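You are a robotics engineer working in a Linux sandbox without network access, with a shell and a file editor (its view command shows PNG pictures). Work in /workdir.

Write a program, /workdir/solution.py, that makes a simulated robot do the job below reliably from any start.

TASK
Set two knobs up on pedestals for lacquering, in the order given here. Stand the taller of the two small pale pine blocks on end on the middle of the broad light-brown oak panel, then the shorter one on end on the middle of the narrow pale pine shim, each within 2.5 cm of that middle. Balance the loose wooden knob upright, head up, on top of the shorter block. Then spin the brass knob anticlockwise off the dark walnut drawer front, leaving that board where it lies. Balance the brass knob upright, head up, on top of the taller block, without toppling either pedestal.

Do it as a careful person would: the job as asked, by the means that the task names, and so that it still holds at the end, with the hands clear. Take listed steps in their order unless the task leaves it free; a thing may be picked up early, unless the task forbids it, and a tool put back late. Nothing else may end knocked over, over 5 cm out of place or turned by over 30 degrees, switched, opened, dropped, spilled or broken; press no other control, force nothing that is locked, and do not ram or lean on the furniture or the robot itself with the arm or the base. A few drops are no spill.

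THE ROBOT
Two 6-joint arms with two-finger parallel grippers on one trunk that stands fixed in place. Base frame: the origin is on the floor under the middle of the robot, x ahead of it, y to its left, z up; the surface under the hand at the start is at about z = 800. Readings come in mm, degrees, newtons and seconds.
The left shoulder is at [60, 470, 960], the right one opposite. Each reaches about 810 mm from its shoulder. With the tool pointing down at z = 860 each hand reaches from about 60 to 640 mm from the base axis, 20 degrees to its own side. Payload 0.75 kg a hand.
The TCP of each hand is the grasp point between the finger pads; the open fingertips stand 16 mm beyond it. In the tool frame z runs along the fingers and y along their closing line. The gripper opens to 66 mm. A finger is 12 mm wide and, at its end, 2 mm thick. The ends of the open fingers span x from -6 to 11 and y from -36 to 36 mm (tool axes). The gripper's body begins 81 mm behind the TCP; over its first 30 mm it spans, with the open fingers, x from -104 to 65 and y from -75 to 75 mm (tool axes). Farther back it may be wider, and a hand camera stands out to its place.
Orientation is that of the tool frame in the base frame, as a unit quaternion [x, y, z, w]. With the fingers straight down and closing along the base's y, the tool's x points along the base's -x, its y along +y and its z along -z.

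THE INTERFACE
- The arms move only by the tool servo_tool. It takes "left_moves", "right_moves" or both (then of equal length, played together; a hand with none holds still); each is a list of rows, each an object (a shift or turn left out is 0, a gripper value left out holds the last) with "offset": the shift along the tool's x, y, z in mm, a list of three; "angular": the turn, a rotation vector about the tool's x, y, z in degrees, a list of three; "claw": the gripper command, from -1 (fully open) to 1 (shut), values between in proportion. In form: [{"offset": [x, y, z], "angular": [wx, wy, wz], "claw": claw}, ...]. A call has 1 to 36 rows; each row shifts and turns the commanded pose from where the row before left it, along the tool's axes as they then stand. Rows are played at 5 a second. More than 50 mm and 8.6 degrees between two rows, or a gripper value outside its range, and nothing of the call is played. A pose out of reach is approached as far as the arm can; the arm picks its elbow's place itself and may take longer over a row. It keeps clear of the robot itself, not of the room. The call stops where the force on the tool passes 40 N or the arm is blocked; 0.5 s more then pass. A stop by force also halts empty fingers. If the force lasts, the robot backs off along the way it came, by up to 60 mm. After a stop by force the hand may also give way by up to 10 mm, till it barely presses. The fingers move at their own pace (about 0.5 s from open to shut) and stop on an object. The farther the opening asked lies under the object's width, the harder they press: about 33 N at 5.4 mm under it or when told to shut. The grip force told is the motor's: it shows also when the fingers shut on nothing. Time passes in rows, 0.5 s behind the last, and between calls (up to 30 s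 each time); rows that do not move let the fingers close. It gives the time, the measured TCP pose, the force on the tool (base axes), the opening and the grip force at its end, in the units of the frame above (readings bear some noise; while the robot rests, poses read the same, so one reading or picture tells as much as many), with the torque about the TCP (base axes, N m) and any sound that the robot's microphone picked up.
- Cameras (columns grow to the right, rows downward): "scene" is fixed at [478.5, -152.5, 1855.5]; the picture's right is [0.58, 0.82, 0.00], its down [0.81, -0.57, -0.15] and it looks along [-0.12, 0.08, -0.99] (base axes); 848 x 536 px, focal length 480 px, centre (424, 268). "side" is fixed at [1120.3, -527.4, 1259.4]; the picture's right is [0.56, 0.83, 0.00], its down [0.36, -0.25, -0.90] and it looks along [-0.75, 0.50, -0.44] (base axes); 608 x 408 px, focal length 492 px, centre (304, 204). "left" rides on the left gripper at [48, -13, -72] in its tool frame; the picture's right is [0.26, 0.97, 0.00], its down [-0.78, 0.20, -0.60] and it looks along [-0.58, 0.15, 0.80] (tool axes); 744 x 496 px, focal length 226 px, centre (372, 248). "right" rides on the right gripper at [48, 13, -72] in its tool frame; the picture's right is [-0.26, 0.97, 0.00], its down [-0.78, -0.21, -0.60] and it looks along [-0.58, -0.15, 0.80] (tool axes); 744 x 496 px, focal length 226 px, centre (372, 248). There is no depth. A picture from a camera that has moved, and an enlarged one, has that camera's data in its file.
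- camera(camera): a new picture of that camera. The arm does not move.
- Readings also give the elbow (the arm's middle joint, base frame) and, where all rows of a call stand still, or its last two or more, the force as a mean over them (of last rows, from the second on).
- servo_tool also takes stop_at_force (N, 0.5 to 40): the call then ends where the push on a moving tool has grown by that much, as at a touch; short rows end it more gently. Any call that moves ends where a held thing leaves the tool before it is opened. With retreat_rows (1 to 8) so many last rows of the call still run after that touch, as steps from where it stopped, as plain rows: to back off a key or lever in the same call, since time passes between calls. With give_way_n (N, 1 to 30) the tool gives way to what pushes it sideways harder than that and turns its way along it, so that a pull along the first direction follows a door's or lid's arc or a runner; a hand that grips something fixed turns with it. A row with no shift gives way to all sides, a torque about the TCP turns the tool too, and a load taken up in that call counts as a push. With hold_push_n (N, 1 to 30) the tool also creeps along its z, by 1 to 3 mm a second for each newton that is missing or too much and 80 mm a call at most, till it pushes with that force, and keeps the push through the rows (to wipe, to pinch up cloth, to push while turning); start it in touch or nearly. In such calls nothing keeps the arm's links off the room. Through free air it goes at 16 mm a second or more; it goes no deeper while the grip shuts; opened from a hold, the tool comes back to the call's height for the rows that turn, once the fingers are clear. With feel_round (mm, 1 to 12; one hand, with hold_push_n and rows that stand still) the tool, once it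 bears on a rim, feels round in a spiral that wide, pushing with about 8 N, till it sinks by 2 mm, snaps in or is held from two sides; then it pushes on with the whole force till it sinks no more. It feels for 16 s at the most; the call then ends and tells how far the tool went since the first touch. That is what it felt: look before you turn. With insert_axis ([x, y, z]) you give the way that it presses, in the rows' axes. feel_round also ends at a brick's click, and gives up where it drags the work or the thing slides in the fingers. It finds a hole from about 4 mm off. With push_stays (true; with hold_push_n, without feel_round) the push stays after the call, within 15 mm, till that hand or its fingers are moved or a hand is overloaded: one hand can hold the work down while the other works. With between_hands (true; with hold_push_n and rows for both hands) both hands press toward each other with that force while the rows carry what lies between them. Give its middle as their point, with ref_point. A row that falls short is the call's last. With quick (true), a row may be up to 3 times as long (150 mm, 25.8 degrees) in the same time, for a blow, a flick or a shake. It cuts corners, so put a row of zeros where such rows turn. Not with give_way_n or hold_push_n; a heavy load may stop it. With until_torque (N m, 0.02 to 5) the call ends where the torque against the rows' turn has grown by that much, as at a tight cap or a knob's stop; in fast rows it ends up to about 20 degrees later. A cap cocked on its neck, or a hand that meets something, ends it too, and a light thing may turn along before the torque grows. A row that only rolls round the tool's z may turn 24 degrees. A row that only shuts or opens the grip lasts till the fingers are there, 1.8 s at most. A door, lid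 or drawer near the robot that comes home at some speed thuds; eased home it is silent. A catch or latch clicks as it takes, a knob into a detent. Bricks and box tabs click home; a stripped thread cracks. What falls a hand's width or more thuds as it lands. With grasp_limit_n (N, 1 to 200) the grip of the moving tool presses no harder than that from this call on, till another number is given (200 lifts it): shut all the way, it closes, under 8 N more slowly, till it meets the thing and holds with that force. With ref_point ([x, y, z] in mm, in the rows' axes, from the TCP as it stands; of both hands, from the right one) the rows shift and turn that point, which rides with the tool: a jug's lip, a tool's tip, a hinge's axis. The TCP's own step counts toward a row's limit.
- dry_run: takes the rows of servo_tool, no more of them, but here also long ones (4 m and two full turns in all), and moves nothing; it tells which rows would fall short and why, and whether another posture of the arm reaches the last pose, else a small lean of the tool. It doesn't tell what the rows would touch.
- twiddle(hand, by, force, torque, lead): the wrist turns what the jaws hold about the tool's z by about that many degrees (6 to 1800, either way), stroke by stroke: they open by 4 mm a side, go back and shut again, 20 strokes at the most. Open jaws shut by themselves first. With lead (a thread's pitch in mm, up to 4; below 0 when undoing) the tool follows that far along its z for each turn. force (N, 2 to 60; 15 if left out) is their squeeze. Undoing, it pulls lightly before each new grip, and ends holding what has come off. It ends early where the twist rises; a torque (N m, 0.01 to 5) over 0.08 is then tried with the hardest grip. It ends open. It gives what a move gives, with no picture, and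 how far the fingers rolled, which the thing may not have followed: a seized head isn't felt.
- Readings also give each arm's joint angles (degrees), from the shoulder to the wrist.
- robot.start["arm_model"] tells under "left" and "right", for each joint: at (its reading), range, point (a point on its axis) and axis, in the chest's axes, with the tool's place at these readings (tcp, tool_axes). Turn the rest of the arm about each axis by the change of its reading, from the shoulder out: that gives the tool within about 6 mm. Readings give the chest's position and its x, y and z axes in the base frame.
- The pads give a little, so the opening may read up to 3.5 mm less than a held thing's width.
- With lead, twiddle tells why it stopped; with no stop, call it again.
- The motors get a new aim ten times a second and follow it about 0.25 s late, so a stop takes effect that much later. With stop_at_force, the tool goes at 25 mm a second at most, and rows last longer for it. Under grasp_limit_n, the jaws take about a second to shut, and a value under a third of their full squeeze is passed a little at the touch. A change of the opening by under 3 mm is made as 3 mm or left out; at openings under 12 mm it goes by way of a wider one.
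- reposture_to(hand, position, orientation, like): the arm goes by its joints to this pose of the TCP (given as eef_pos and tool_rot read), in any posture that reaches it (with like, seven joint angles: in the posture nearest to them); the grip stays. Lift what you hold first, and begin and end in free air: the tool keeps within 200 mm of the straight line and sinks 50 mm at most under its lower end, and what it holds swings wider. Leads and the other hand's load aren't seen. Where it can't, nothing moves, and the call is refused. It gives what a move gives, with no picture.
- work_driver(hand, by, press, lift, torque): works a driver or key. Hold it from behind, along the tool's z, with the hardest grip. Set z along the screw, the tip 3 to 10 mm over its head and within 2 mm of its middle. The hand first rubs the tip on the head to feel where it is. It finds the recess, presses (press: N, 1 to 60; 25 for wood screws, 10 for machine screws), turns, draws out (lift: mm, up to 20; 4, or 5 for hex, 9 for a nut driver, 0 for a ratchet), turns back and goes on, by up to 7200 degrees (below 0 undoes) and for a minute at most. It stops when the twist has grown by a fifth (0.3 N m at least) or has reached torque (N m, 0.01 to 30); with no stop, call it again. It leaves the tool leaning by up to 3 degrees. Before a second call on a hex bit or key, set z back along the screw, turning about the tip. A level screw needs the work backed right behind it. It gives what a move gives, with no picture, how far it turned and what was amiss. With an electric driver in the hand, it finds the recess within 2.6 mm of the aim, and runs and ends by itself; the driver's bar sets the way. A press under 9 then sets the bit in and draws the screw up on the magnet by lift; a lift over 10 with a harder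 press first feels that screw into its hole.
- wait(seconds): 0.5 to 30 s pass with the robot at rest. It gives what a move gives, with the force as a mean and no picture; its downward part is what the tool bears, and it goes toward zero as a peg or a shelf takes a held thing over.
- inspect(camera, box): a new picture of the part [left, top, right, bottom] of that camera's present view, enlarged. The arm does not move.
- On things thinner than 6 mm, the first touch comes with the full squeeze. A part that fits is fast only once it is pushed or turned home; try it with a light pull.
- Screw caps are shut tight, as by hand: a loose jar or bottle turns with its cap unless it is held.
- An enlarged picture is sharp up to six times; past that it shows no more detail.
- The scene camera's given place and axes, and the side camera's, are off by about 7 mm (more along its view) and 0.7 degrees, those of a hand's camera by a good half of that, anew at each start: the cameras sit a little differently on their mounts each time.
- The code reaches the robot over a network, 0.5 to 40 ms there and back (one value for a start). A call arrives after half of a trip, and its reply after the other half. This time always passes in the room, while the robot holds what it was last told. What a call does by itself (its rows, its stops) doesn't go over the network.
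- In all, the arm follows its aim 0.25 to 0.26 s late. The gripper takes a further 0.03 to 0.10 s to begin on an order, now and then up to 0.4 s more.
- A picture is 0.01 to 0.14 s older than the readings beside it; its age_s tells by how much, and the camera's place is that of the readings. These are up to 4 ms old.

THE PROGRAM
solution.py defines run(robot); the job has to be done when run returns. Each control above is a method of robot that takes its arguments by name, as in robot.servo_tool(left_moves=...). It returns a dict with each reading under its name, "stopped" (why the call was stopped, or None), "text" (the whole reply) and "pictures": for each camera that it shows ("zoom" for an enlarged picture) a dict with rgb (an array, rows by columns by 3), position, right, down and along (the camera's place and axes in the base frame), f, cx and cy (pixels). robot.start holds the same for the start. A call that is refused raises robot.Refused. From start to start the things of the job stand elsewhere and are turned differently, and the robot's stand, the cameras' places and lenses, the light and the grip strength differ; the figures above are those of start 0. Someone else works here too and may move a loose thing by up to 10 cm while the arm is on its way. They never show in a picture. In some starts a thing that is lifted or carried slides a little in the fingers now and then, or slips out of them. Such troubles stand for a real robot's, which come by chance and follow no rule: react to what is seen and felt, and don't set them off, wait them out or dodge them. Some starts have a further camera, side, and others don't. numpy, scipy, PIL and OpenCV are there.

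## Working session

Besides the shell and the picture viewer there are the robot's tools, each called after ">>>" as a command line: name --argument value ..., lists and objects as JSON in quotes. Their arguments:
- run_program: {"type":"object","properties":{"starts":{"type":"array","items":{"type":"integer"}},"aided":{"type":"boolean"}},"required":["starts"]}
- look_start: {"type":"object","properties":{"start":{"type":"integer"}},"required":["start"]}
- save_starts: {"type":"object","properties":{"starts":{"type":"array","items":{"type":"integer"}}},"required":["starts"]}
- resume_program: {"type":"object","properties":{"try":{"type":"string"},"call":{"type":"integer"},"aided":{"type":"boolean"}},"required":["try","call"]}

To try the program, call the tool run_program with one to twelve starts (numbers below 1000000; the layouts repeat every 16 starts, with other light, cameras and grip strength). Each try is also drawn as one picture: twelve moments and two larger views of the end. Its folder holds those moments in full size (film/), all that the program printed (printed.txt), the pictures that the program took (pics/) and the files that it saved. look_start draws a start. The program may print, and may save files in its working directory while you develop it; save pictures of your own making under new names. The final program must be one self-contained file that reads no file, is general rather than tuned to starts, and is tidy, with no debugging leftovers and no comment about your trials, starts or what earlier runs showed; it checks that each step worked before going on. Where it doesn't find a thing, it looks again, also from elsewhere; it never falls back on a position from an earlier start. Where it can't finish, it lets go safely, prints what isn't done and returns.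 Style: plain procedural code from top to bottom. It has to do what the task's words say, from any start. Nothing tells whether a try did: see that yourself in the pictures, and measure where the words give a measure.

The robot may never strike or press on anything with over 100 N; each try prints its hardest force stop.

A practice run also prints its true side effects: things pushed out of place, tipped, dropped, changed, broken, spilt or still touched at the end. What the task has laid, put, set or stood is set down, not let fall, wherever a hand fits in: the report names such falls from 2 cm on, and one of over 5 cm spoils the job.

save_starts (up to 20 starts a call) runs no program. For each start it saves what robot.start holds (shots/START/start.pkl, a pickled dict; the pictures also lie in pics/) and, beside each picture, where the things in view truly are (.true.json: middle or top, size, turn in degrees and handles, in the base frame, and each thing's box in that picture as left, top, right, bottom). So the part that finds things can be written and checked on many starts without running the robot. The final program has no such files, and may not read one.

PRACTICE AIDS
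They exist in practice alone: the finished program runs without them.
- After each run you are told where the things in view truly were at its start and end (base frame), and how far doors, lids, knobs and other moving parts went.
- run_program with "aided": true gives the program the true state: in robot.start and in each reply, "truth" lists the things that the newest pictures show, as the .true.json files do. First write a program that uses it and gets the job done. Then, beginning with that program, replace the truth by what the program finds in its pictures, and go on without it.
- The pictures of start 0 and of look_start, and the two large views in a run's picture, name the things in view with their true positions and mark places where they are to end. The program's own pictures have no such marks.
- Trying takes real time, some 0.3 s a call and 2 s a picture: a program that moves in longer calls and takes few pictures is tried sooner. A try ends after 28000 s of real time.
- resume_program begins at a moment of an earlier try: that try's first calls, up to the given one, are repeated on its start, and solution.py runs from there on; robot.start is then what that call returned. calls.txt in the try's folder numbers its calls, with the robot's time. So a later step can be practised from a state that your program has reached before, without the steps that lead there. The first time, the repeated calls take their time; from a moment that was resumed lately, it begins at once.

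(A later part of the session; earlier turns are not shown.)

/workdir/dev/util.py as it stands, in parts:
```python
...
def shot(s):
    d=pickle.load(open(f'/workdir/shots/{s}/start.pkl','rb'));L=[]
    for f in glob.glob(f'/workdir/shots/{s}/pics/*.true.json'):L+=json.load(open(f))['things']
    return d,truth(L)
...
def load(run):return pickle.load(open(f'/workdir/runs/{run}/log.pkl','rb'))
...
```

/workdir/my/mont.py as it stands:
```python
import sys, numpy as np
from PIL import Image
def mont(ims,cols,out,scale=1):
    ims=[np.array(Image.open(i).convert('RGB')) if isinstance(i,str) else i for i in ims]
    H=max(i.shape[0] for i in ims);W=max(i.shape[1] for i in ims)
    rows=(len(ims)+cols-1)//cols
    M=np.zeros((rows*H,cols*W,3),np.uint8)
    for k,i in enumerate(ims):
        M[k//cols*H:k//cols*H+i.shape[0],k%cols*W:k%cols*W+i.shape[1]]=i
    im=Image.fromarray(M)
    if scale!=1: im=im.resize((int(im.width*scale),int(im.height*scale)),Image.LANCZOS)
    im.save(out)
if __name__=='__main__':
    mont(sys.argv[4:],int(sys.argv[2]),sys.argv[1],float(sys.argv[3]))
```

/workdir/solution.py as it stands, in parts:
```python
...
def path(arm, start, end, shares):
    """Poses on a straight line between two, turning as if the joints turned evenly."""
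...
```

View /workdir/runs/034_start400000/film.png

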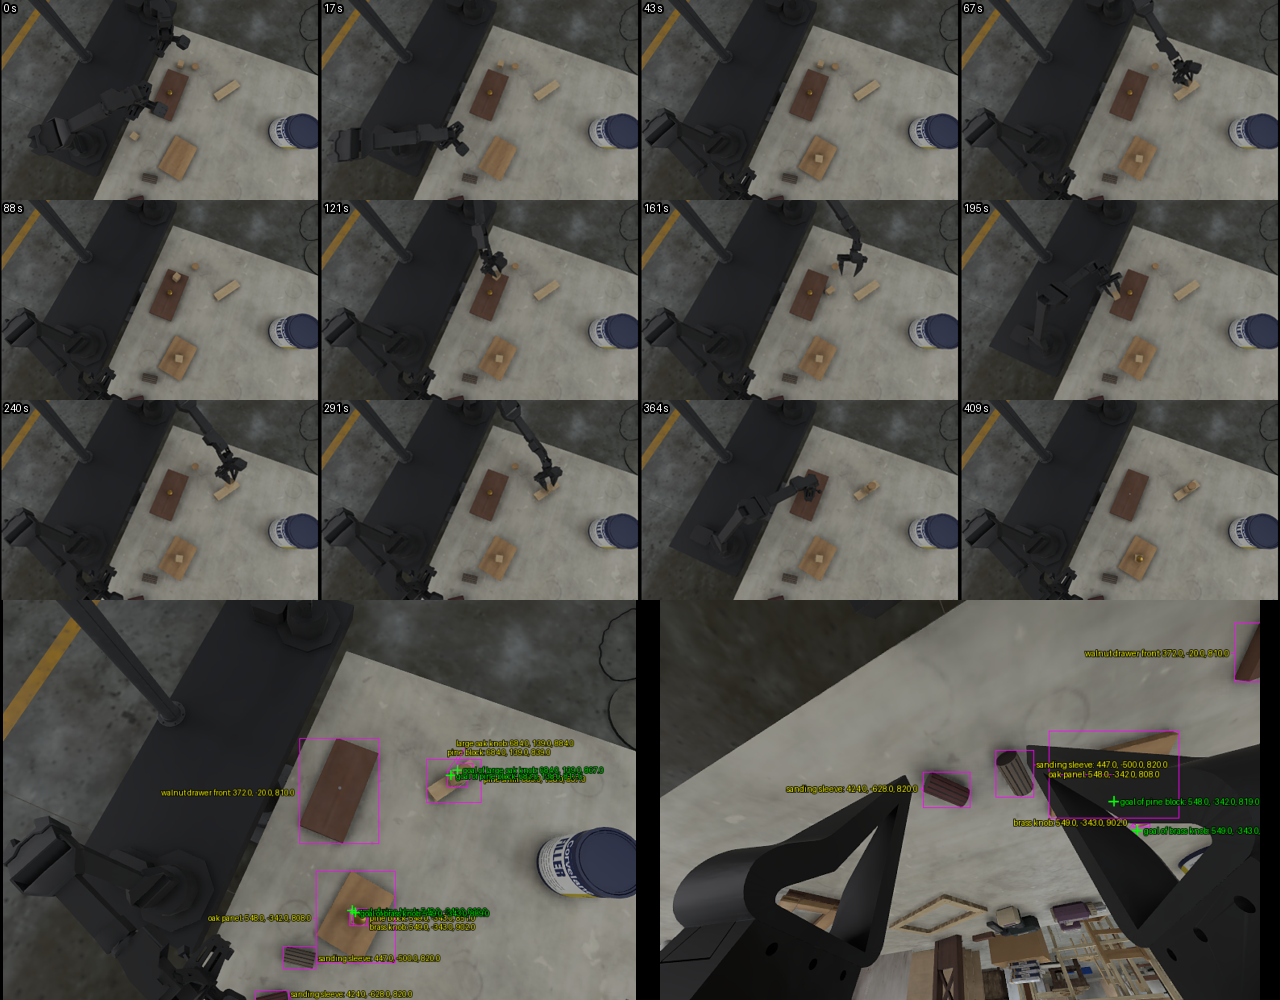

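>>> run_program --starts '[800004,810005,820006,830007,840004,850005,860006,870007,880001,890002,900000,910014]'

```text
start 800004: the program ran to its end; ended at 226 s after 164 calls; force stops 0; side effects: none; picture: runs/035_start800004/film.png
truly, at the start (base frame, mm): pine block middle [441.0, -305.0, 835.0], turned 159.0 degrees; oak panel middle [607.0, -111.0, 808.0], turned 135.0 degrees; pine block middle [335.0, 235.0, 825.0], turned -165.0 degrees; pine shim middle [577.0, 240.0, 807.0], turned -26.0 degrees; large oak knob middle [409.0, 307.0, 820.0], turned 172.0 degrees; walnut drawer front middle [370.0, -20.0, 810.0], turned -90.0 degrees; brass knob middle [370.0, -20.0, 836.0], turned -90.0 degrees
truly, at the end (base frame, mm): pine block middle [609.0, -111.0, 851.0], turned -147.0 degrees; oak panel middle [607.0, -111.0, 808.0], turned 135.0 degrees; pine block middle [578.0, 239.0, 839.0], turned -114.0 degrees; pine shim middle [577.0, 240.0, 807.0], turned -26.0 degrees; large oak knob middle [579.0, 239.0, 884.0], turned 132.0 degrees; walnut drawer front middle [369.0, -19.0, 810.0], turned -90.0 degrees; brass knob middle [609.0, -110.0, 902.0], turned -113.0 degrees; sanding sleeve middle [424.0, -628.0, 820.0], turned 35.0 degrees; sanding sleeve middle [447.0, -500.0, 820.0], turned 10.0 degrees
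Both knobs stand on their pedestals.

start 810005: the program ran to its end; ended at 186 s after 134 calls; force stops 0; side effects: none; picture: runs/035_start810005/film.png
truly, at the start (base frame, mm): pine block middle [286.0, -327.0, 835.0], turned -44.0 degrees; oak panel middle [478.0, -363.0, 808.0], turned 103.0 degrees; pine block middle [327.0, 127.0, 825.0], turned 164.0 degrees; pine shim middle [671.0, 127.0, 807.0], turned 13.0 degrees; large oak knob middle [433.0, 197.0, 820.0], turned -64.0 degrees; walnut drawer front middle [370.0, -70.0, 810.0], turned -90.0 degrees; brass knob middle [370.0, -70.0, 836.0], turned -90.0 degrees
truly, at the end (base frame, mm): pine block middle [478.0, -364.0, 851.0], turned -75.0 degrees; oak panel middle [478.0, -363.0, 808.0], turned 103.0 degrees; pine block middle [670.0, 126.0, 839.0], turned -119.0 degrees; pine shim middle [671.0, 127.0, 807.0], turned 13.0 degrees; large oak knob middle [669.0, 125.0, 884.0], turned -92.0 degrees; walnut drawer front middle [370.0, -70.0, 810.0], turned -90.0 degrees; brass knob middle [478.0, -362.0, 902.0], turned -66.0 degrees; sanding sleeve middle [447.0, -550.0, 820.0], turned 10.0 degrees; sanding sleeve middle [424.0, -678.0, 820.0], turned 35.0 degrees
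Both knobs stand on their pedestals.

start 820006: the program ran to its end; ended at 236 s after 167 calls; force stops 0; side effects: none; picture: runs/035_start820006/film.png
truly, at the start (base frame, mm): pine block middle [418.0, -284.0, 835.0], turned -84.0 degrees; oak panel middle [614.0, -223.0, 808.0], turned 148.0 degrees; pine block middle [380.0, 154.0, 825.0], turned -1.0 degrees; pine shim middle [607.0, 85.0, 807.0], turned 62.0 degrees; large oak knob middle [414.0, 216.0, 820.0], turned -85.0 degrees; walnut drawer front middle [370.0, -70.0, 810.0], turned -90.0 degrees; brass knob middle [370.0, -70.0, 836.0], turned -90.0 degrees; sanding sleeve middle [447.0, -550.0, 820.0], turned 10.0 degrees
truly, at the end (base frame, mm): pine block middle [615.0, -223.0, 851.0], turned -156.0 degrees; oak panel middle [614.0, -223.0, 808.0], turned 148.0 degrees; pine block middle [607.0, 85.0, 839.0], turned 56.0 degrees; pine shim middle [607.0, 85.0, 807.0], turned 62.0 degrees; large oak knob middle [606.0, 85.0, 884.0], turned 2.0 degrees; walnut drawer front middle [371.0, -70.0, 810.0], turned -90.0 degrees; brass knob middle [615.0, -223.0, 902.0], turned -14.0 degrees; sanding sleeve middle [447.0, -550.0, 820.0], turned 10.0 degrees; sanding sleeve middle [424.0, -678.0, 820.0], turned 35.0 degrees
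Both knobs stand on their pedestals.

start 830007: the program ran to its end; ended at 231 s after 168 calls; force stops 0; side effects: none; picture: runs/035_start830007/film.png
truly, at the start (base frame, mm): pine block middle [392.0, -406.0, 835.0], turned -107.0 degrees; oak panel middle [643.0, -235.0, 808.0], turned -166.0 degrees; pine block middle [387.0, 118.0, 825.0], turned -35.0 degrees; pine shim middle [663.0, 180.0, 807.0], turned 119.0 degrees; large oak knob middle [455.0, 235.0, 820.0], turned 100.0 degrees; walnut drawer front middle [370.0, -70.0, 810.0], turned -90.0 degrees; brass knob middle [370.0, -70.0, 836.0], turned -90.0 degrees
truly, at the end (base frame, mm): pine block middle [642.0, -233.0, 851.0], turned -144.0 degrees; oak panel middle [643.0, -235.0, 808.0], turned -166.0 degrees; pine block middle [663.0, 180.0, 839.0], turned 63.0 degrees; pine shim middle [663.0, 180.0, 807.0], turned 119.0 degrees; large oak knob middle [663.0, 179.0, 884.0], turned 57.0 degrees; walnut drawer front middle [371.0, -70.0, 810.0], turned -90.0 degrees; brass knob middle [642.0, -234.0, 902.0], turned 26.0 degrees; sanding sleeve middle [447.0, -550.0, 820.0], turned 10.0 degrees; sanding sleeve middle [424.0, -678.0, 820.0], turned 35.0 degrees
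Both knobs stand on their pedestals.

start 840004: the program ran to its end; ended at 248 s after 177 calls; force stops 0; side effects: none; picture: runs/035_start840004/film.png
truly, at the start (base frame, mm): pine block middle [441.0, -305.0, 835.0], turned 159.0 degrees; oak panel middle [607.0, -111.0, 808.0], turned 135.0 degrees; pine block middle [335.0, 235.0, 825.0], turned -165.0 degrees; pine shim middle [577.0, 240.0, 807.0], turned -26.0 degrees; large oak knob middle [409.0, 307.0, 820.0], turned 172.0 degrees; walnut drawer front middle [370.0, -20.0, 810.0], turned -90.0 degrees; brass knob middle [370.0, -20.0, 836.0], turned -90.0 degrees
truly, at the end (base frame, mm): pine block middle [608.0, -109.0, 851.0], turned -148.0 degrees; oak panel middle [607.0, -111.0, 808.0], turned 135.0 degrees; pine block middle [578.0, 239.0, 839.0], turned 156.0 degrees; pine shim middle [577.0, 240.0, 807.0], turned -26.0 degrees; large oak knob middle [578.0, 238.0, 884.0], turned 133.0 degrees; walnut drawer front middle [370.0, -20.0, 810.0], turned -90.0 degrees; brass knob middle [609.0, -109.0, 902.0], turned -98.0 degrees; sanding sleeve middle [424.0, -628.0, 820.0], turned 35.0 degrees; sanding sleeve middle [447.0, -500.0, 820.0], turned 10.0 degrees
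Setback: the short block is not where it was.
Both knobs stand on their pedestals.

start 850005: the program ran to its end; ended at 185 s after 134 calls; force stops 0; side effects: none; picture: runs/035_start850005/film.png
truly, at the start (base frame, mm): pine block middle [286.0, -327.0, 835.0], turned -44.0 degrees; oak panel middle [478.0, -363.0, 808.0], turned 103.0 degrees; pine block middle [327.0, 127.0, 825.0], turned 164.0 degrees; pine shim middle [671.0, 127.0, 807.0], turned 13.0 degrees; large oak knob middle [433.0, 197.0, 820.0], turned -64.0 degrees; walnut drawer front middle [370.0, -70.0, 810.0], turned -90.0 degrees; brass knob middle [370.0, -70.0, 836.0], turned -90.0 degrees; sanding sleeve middle [447.0, -550.0, 820.0], turned 10.0 degrees
truly, at the end (base frame, mm): pine block middle [479.0, -363.0, 851.0], turned -77.0 degrees; oak panel middle [478.0, -363.0, 808.0], turned 103.0 degrees; pine block middle [670.0, 127.0, 839.0], turned 136.0 degrees; pine shim middle [671.0, 127.0, 807.0], turned 13.0 degrees; large oak knob middle [668.0, 127.0, 884.0], turned -93.0 degrees; walnut drawer front middle [371.0, -70.0, 810.0], turned -90.0 degrees; brass knob middle [479.0, -363.0, 902.0], turned -68.0 degrees; sanding sleeve middle [447.0, -550.0, 820.0], turned 10.0 degrees; sanding sleeve middle [424.0, -678.0, 820.0], turned 35.0 degrees
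Both knobs stand on their pedestals.

start 860006: the program ran to its end; ended at 237 s after 165 calls; force stops 0; side effects: none; picture: runs/035_start860006/film.png
truly, at the start (base frame, mm): pine block middle [418.0, -284.0, 835.0], turned -84.0 degrees; oak panel middle [614.0, -223.0, 808.0], turned 148.0 degrees; pine block middle [380.0, 154.0, 825.0], turned -1.0 degrees; pine shim middle [607.0, 85.0, 807.0], turned 62.0 degrees; large oak knob middle [414.0, 216.0, 820.0], turned -85.0 degrees; walnut drawer front middle [370.0, -70.0, 810.0], turned -90.0 degrees; brass knob middle [370.0, -70.0, 836.0], turned -90.0 degrees
truly, at the end (base frame, mm): pine block middle [615.0, -222.0, 851.0], turned -156.0 degrees; oak panel middle [614.0, -223.0, 808.0], turned 148.0 degrees; pine block middle [607.0, 84.0, 839.0], turned 55.0 degrees; pine shim middle [607.0, 85.0, 807.0], turned 62.0 degrees; large oak knob middle [607.0, 84.0, 884.0], turned 1.0 degrees; walnut drawer front middle [370.0, -70.0, 810.0], turned -90.0 degrees; brass knob middle [616.0, -222.0, 902.0], turned -13.0 degrees; sanding sleeve middle [447.0, -550.0, 820.0], turned 10.0 degrees; sanding sleeve middle [424.0, -678.0, 820.0], turned 35.0 degrees
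Both knobs stand on their pedestals.

start 870007: the program ran to its end; ended at 248 s after 171 calls; force stops 0; side effects: none; picture: runs/035_start870007/film.png
truly, at the start (base frame, mm): pine block middle [392.0, -406.0, 835.0], turned -107.0 degrees; oak panel middle [643.0, -235.0, 808.0], turned -166.0 degrees; pine block middle [387.0, 118.0, 825.0], turned -35.0 degrees; pine shim middle [663.0, 180.0, 807.0], turned 119.0 degrees; large oak knob middle [455.0, 235.0, 820.0], turned 100.0 degrees; walnut drawer front middle [370.0, -70.0, 810.0], turned -90.0 degrees; brass knob middle [370.0, -70.0, 836.0], turned -90.0 degrees
truly, at the end (base frame, mm): pine block middle [644.0, -230.0, 851.0], turned -157.0 degrees; oak panel middle [643.0, -235.0, 808.0], turned -166.0 degrees; pine block middle [662.0, 179.0, 839.0], turned 49.0 degrees; pine shim middle [663.0, 180.0, 807.0], turned 119.0 degrees; large oak knob middle [660.0, 178.0, 884.0], turned 60.0 degrees; walnut drawer front middle [369.0, -70.0, 810.0], turned -90.0 degrees; brass knob middle [644.0, -229.0, 902.0], turned -29.0 degrees; sanding sleeve middle [447.0, -550.0, 820.0], turned 10.0 degrees; sanding sleeve middle [424.0, -678.0, 820.0], turned 35.0 degrees
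Setback: the short block is not where it was.
Both knobs stand on their pedestals.

start 880001: the program ran to its end; ended at 239 s after 180 calls; force stops 0; side effects: none; picture: runs/035_start880001/film.png
truly, at the start (base frame, mm): pine block middle [500.0, -341.0, 835.0], turned 1.0 degrees; oak panel middle [702.0, -358.0, 808.0], turned -162.0 degrees; pine block middle [435.0, 87.0, 825.0], turned -143.0 degrees; pine shim middle [567.0, -84.0, 807.0], turned 97.0 degrees; large oak knob middle [520.0, 100.0, 820.0], turned -59.0 degrees; walnut drawer front middle [420.0, -120.0, 810.0], turned -90.0 degrees; brass knob middle [420.0, -120.0, 836.0], turned -90.0 degrees; sanding sleeve middle [497.0, -600.0, 820.0], turned 10.0 degrees; sanding sleeve middle [474.0, -728.0, 820.0], turned 35.0 degrees
truly, at the end (base frame, mm): pine block middle [703.0, -358.0, 851.0], turned -80.0 degrees; oak panel middle [702.0, -358.0, 808.0], turned -162.0 degrees; pine block middle [568.0, -84.0, 839.0], turned -113.0 degrees; pine shim middle [567.0, -84.0, 807.0], turned 97.0 degrees; large oak knob middle [569.0, -83.0, 884.0], turned -53.0 degrees; walnut drawer front middle [420.0, -120.0, 810.0], turned -90.0 degrees; brass knob middle [703.0, -357.0, 902.0], turned -31.0 degrees; sanding sleeve middle [497.0, -600.0, 820.0], turned 10.0 degrees; sanding sleeve middle [474.0, -728.0, 820.0], turned 35.0 degrees
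Both knobs stand on their pedestals.

start 890002: the program ran to its end; ended at 240 s after 166 calls; force stops 0; side effects: none; picture: runs/035_start890002/film.png
truly, at the start (base frame, mm): pine block middle [374.0, -308.0, 835.0], turned 158.0 degrees; oak panel middle [669.0, -125.0, 808.0], turned -114.0 degrees; pine block middle [347.0, 214.0, 825.0], turned -99.0 degrees; pine shim middle [690.0, 178.0, 807.0], turned -75.0 degrees; large oak knob middle [483.0, 273.0, 820.0], turned 144.0 degrees; walnut drawer front middle [420.0, -20.0, 810.0], turned -90.0 degrees; brass knob middle [420.0, -20.0, 836.0], turned -90.0 degrees
truly, at the end (base frame, mm): pine block middle [667.0, -122.0, 851.0], turned -164.0 degrees; oak panel middle [669.0, -125.0, 808.0], turned -114.0 degrees; pine block middle [690.0, 176.0, 839.0], turned -23.0 degrees; pine shim middle [690.0, 178.0, 807.0], turned -75.0 degrees; large oak knob middle [689.0, 176.0, 884.0], turned 88.0 degrees; walnut drawer front middle [419.0, -20.0, 810.0], turned -90.0 degrees; brass knob middle [666.0, -121.0, 902.0], turned -124.0 degrees; sanding sleeve middle [474.0, -628.0, 820.0], turned 35.0 degrees; sanding sleeve middle [497.0, -500.0, 820.0], turned 10.0 degrees
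Both knobs stand on their pedestals.

start 900000: the program ran to its end; ended at 193 s after 139 calls; force stops 0; side effects: none; picture: runs/035_start900000/film.png
truly, at the start (base frame, mm): pine block middle [282.0, -327.0, 835.0], turned -104.0 degrees; oak panel middle [548.0, -342.0, 808.0], turned -98.0 degrees; pine block middle [363.0, 182.0, 825.0], turned 95.0 degrees; pine shim middle [683.0, 138.0, 807.0], turned 56.0 degrees; large oak knob middle [452.0, 206.0, 820.0], turned 59.0 degrees; walnut drawer front middle [370.0, -20.0, 810.0], turned -90.0 degrees; brass knob middle [370.0, -20.0, 836.0], turned -90.0 degrees; sanding sleeve middle [447.0, -500.0, 820.0], turned 10.0 degrees
truly, at the end (base frame, mm): pine block middle [548.0, -342.0, 851.0], turned -77.0 degrees; oak panel middle [548.0, -342.0, 808.0], turned -98.0 degrees; pine block middle [682.0, 137.0, 839.0], turned 77.0 degrees; pine shim middle [683.0, 138.0, 807.0], turned 56.0 degrees; large oak knob middle [681.0, 137.0, 884.0], turned 152.0 degrees; walnut drawer front middle [370.0, -20.0, 810.0], turned -90.0 degrees; brass knob middle [549.0, -345.0, 902.0], turned -71.0 degrees; sanding sleeve middle [424.0, -628.0, 820.0], turned 35.0 degrees; sanding sleeve middle [447.0, -500.0, 820.0], turned 10.0 degrees
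Both knobs stand on their pedestals.

start 910014: the program ran to its end; ended at 232 s after 165 calls; force stops 0; side effects: none; picture: runs/035_start910014/film.png
truly, at the start (base frame, mm): pine block middle [255.0, -157.0, 835.0], turned 17.0 degrees; oak panel middle [617.0, -271.0, 808.0], turned -172.0 degrees; pine block middle [271.0, 215.0, 825.0], turned 91.0 degrees; pine shim middle [563.0, 241.0, 807.0], turned -97.0 degrees; large oak knob middle [414.0, 238.0, 820.0], turned -24.0 degrees; walnut drawer front middle [370.0, -20.0, 810.0], turned -90.0 degrees; brass knob middle [370.0, -20.0, 836.0], turned -90.0 degrees
truly, at the end (base frame, mm): pine block middle [617.0, -270.0, 851.0], turned 19.0 degrees; oak panel middle [617.0, -271.0, 808.0], turned -172.0 degrees; pine block middle [563.0, 240.0, 839.0], turned 155.0 degrees; pine shim middle [563.0, 241.0, 807.0], turned -97.0 degrees; large oak knob middle [563.0, 241.0, 884.0], turned -17.0 degrees; walnut drawer front middle [370.0, -20.0, 810.0], turned -90.0 degrees; brass knob middle [617.0, -268.0, 902.0], turned -113.0 degrees; sanding sleeve middle [424.0, -628.0, 820.0], turned 35.0 degrees; sanding sleeve middle [447.0, -500.0, 820.0], turned 10.0 degrees
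Both knobs stand on their pedestals.
```

```bash
cd /workdir; md5sum solution.py runs/035_start910014/solution.py runs/034_start50008/solution.py; python - <<'E'
import glob,json,re,sys,numpy as np
from PIL import Image,ImageDraw
sys.path.insert(0,'dev')
from util import shot
runs=sorted(glob.glob('runs/03[45]_*'))
W=160;M=Image.new('RGB',(8*W,6*W))
for i,r in enumerate(runs):
    s=int(r.split('start')[1]);T=shot(s%16)[1]
    for j,(b,z) in enumerate((('shim',880),('panel',898))):
        p=np.r_[T[b][:2,3],z];best=None
        for f in sorted(glob.glob(r+'/pics/*_left.json')+glob.glob(r+'/pics/*_right.json')):
            d=json.load(open(f))
            if np.linalg.norm(p-d['position'])<125:best=f,d
        f,d=best;v=p-d['position'];a=v@d['along']
        u,w=d['cx']+d['f']*(v@d['right'])/a,d['cy']+d['f']*(v@d['down'])/a
        im=Image.open(f[:-4]+'png').crop((int(u-115),int(w-115),int(u+115),int(w+115))).resize((W,W))
        ImageDraw.Draw(im).text((2,2),str(s),fill=(255,255,0))
        k=2*i+j;M.paste(im,(k%8*W,k//8*W))
M.save('my/final_knobs.png')
E
```

```text
1dff7a936d627297435e9ce108ef53aa  solution.py
1dff7a936d627297435e9ce108ef53aa  runs/035_start910014/solution.py
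1dff7a936d627297435e9ce108ef53aa  runs/034_start50008/solution.py
```

View /workdir/my/final_knobs.png

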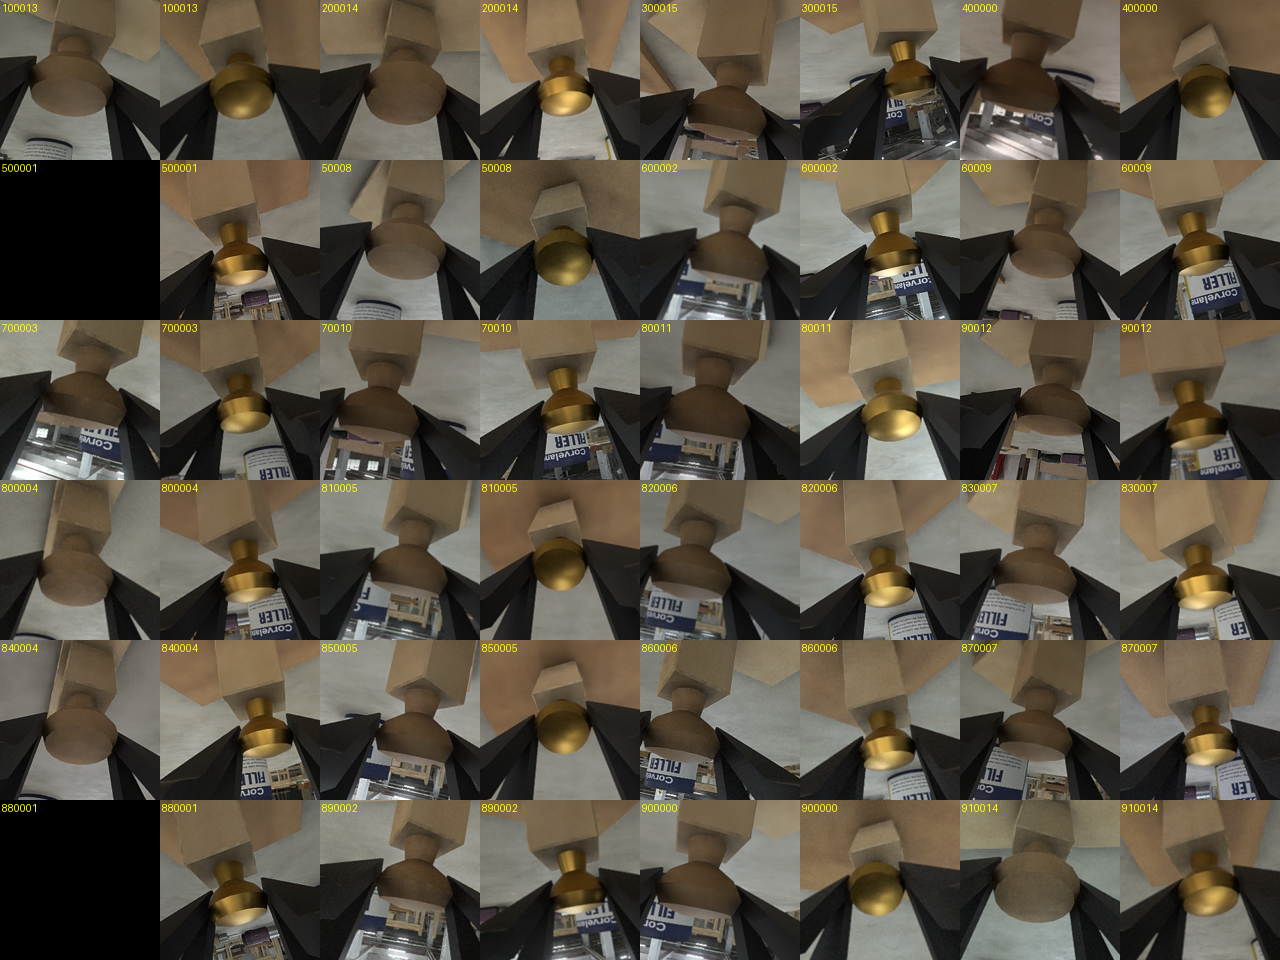

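```bash
cd /workdir; python - <<'E'
import glob,json,numpy as np
from PIL import Image
M=Image.new('RGB',(460,230));p=np.array((567,-84,880.))
for i,r in enumerate(('runs/034_start500001','runs/035_start880001')):
    for f in sorted(glob.glob(r+'/pics/*_left.json')+glob.glob(r+'/pics/*_right.json')):
        d=json.load(open(f));v=p-d['position'];a=v@d['along']
        if np.linalg.norm(v)<125 and a>0.9*np.linalg.norm(v):best=f,d['cx']+d['f']*(v@d['right'])/a,d['cy']+d['f']*(v@d['down'])/a
    f,u,w=best;print(f);M.paste(Image.open(f[:-4]+'png').crop((int(u-115),int(w-115),int(u+115),int(w+115))),(230*i,0))
M.save('my/final_knobs2.png')
E
```

```text
runs/034_start500001/pics/105_right.json
runs/035_start880001/pics/112_right.json
```

View /workdir/my/final_knobs2.png

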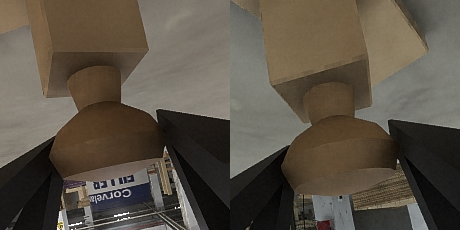

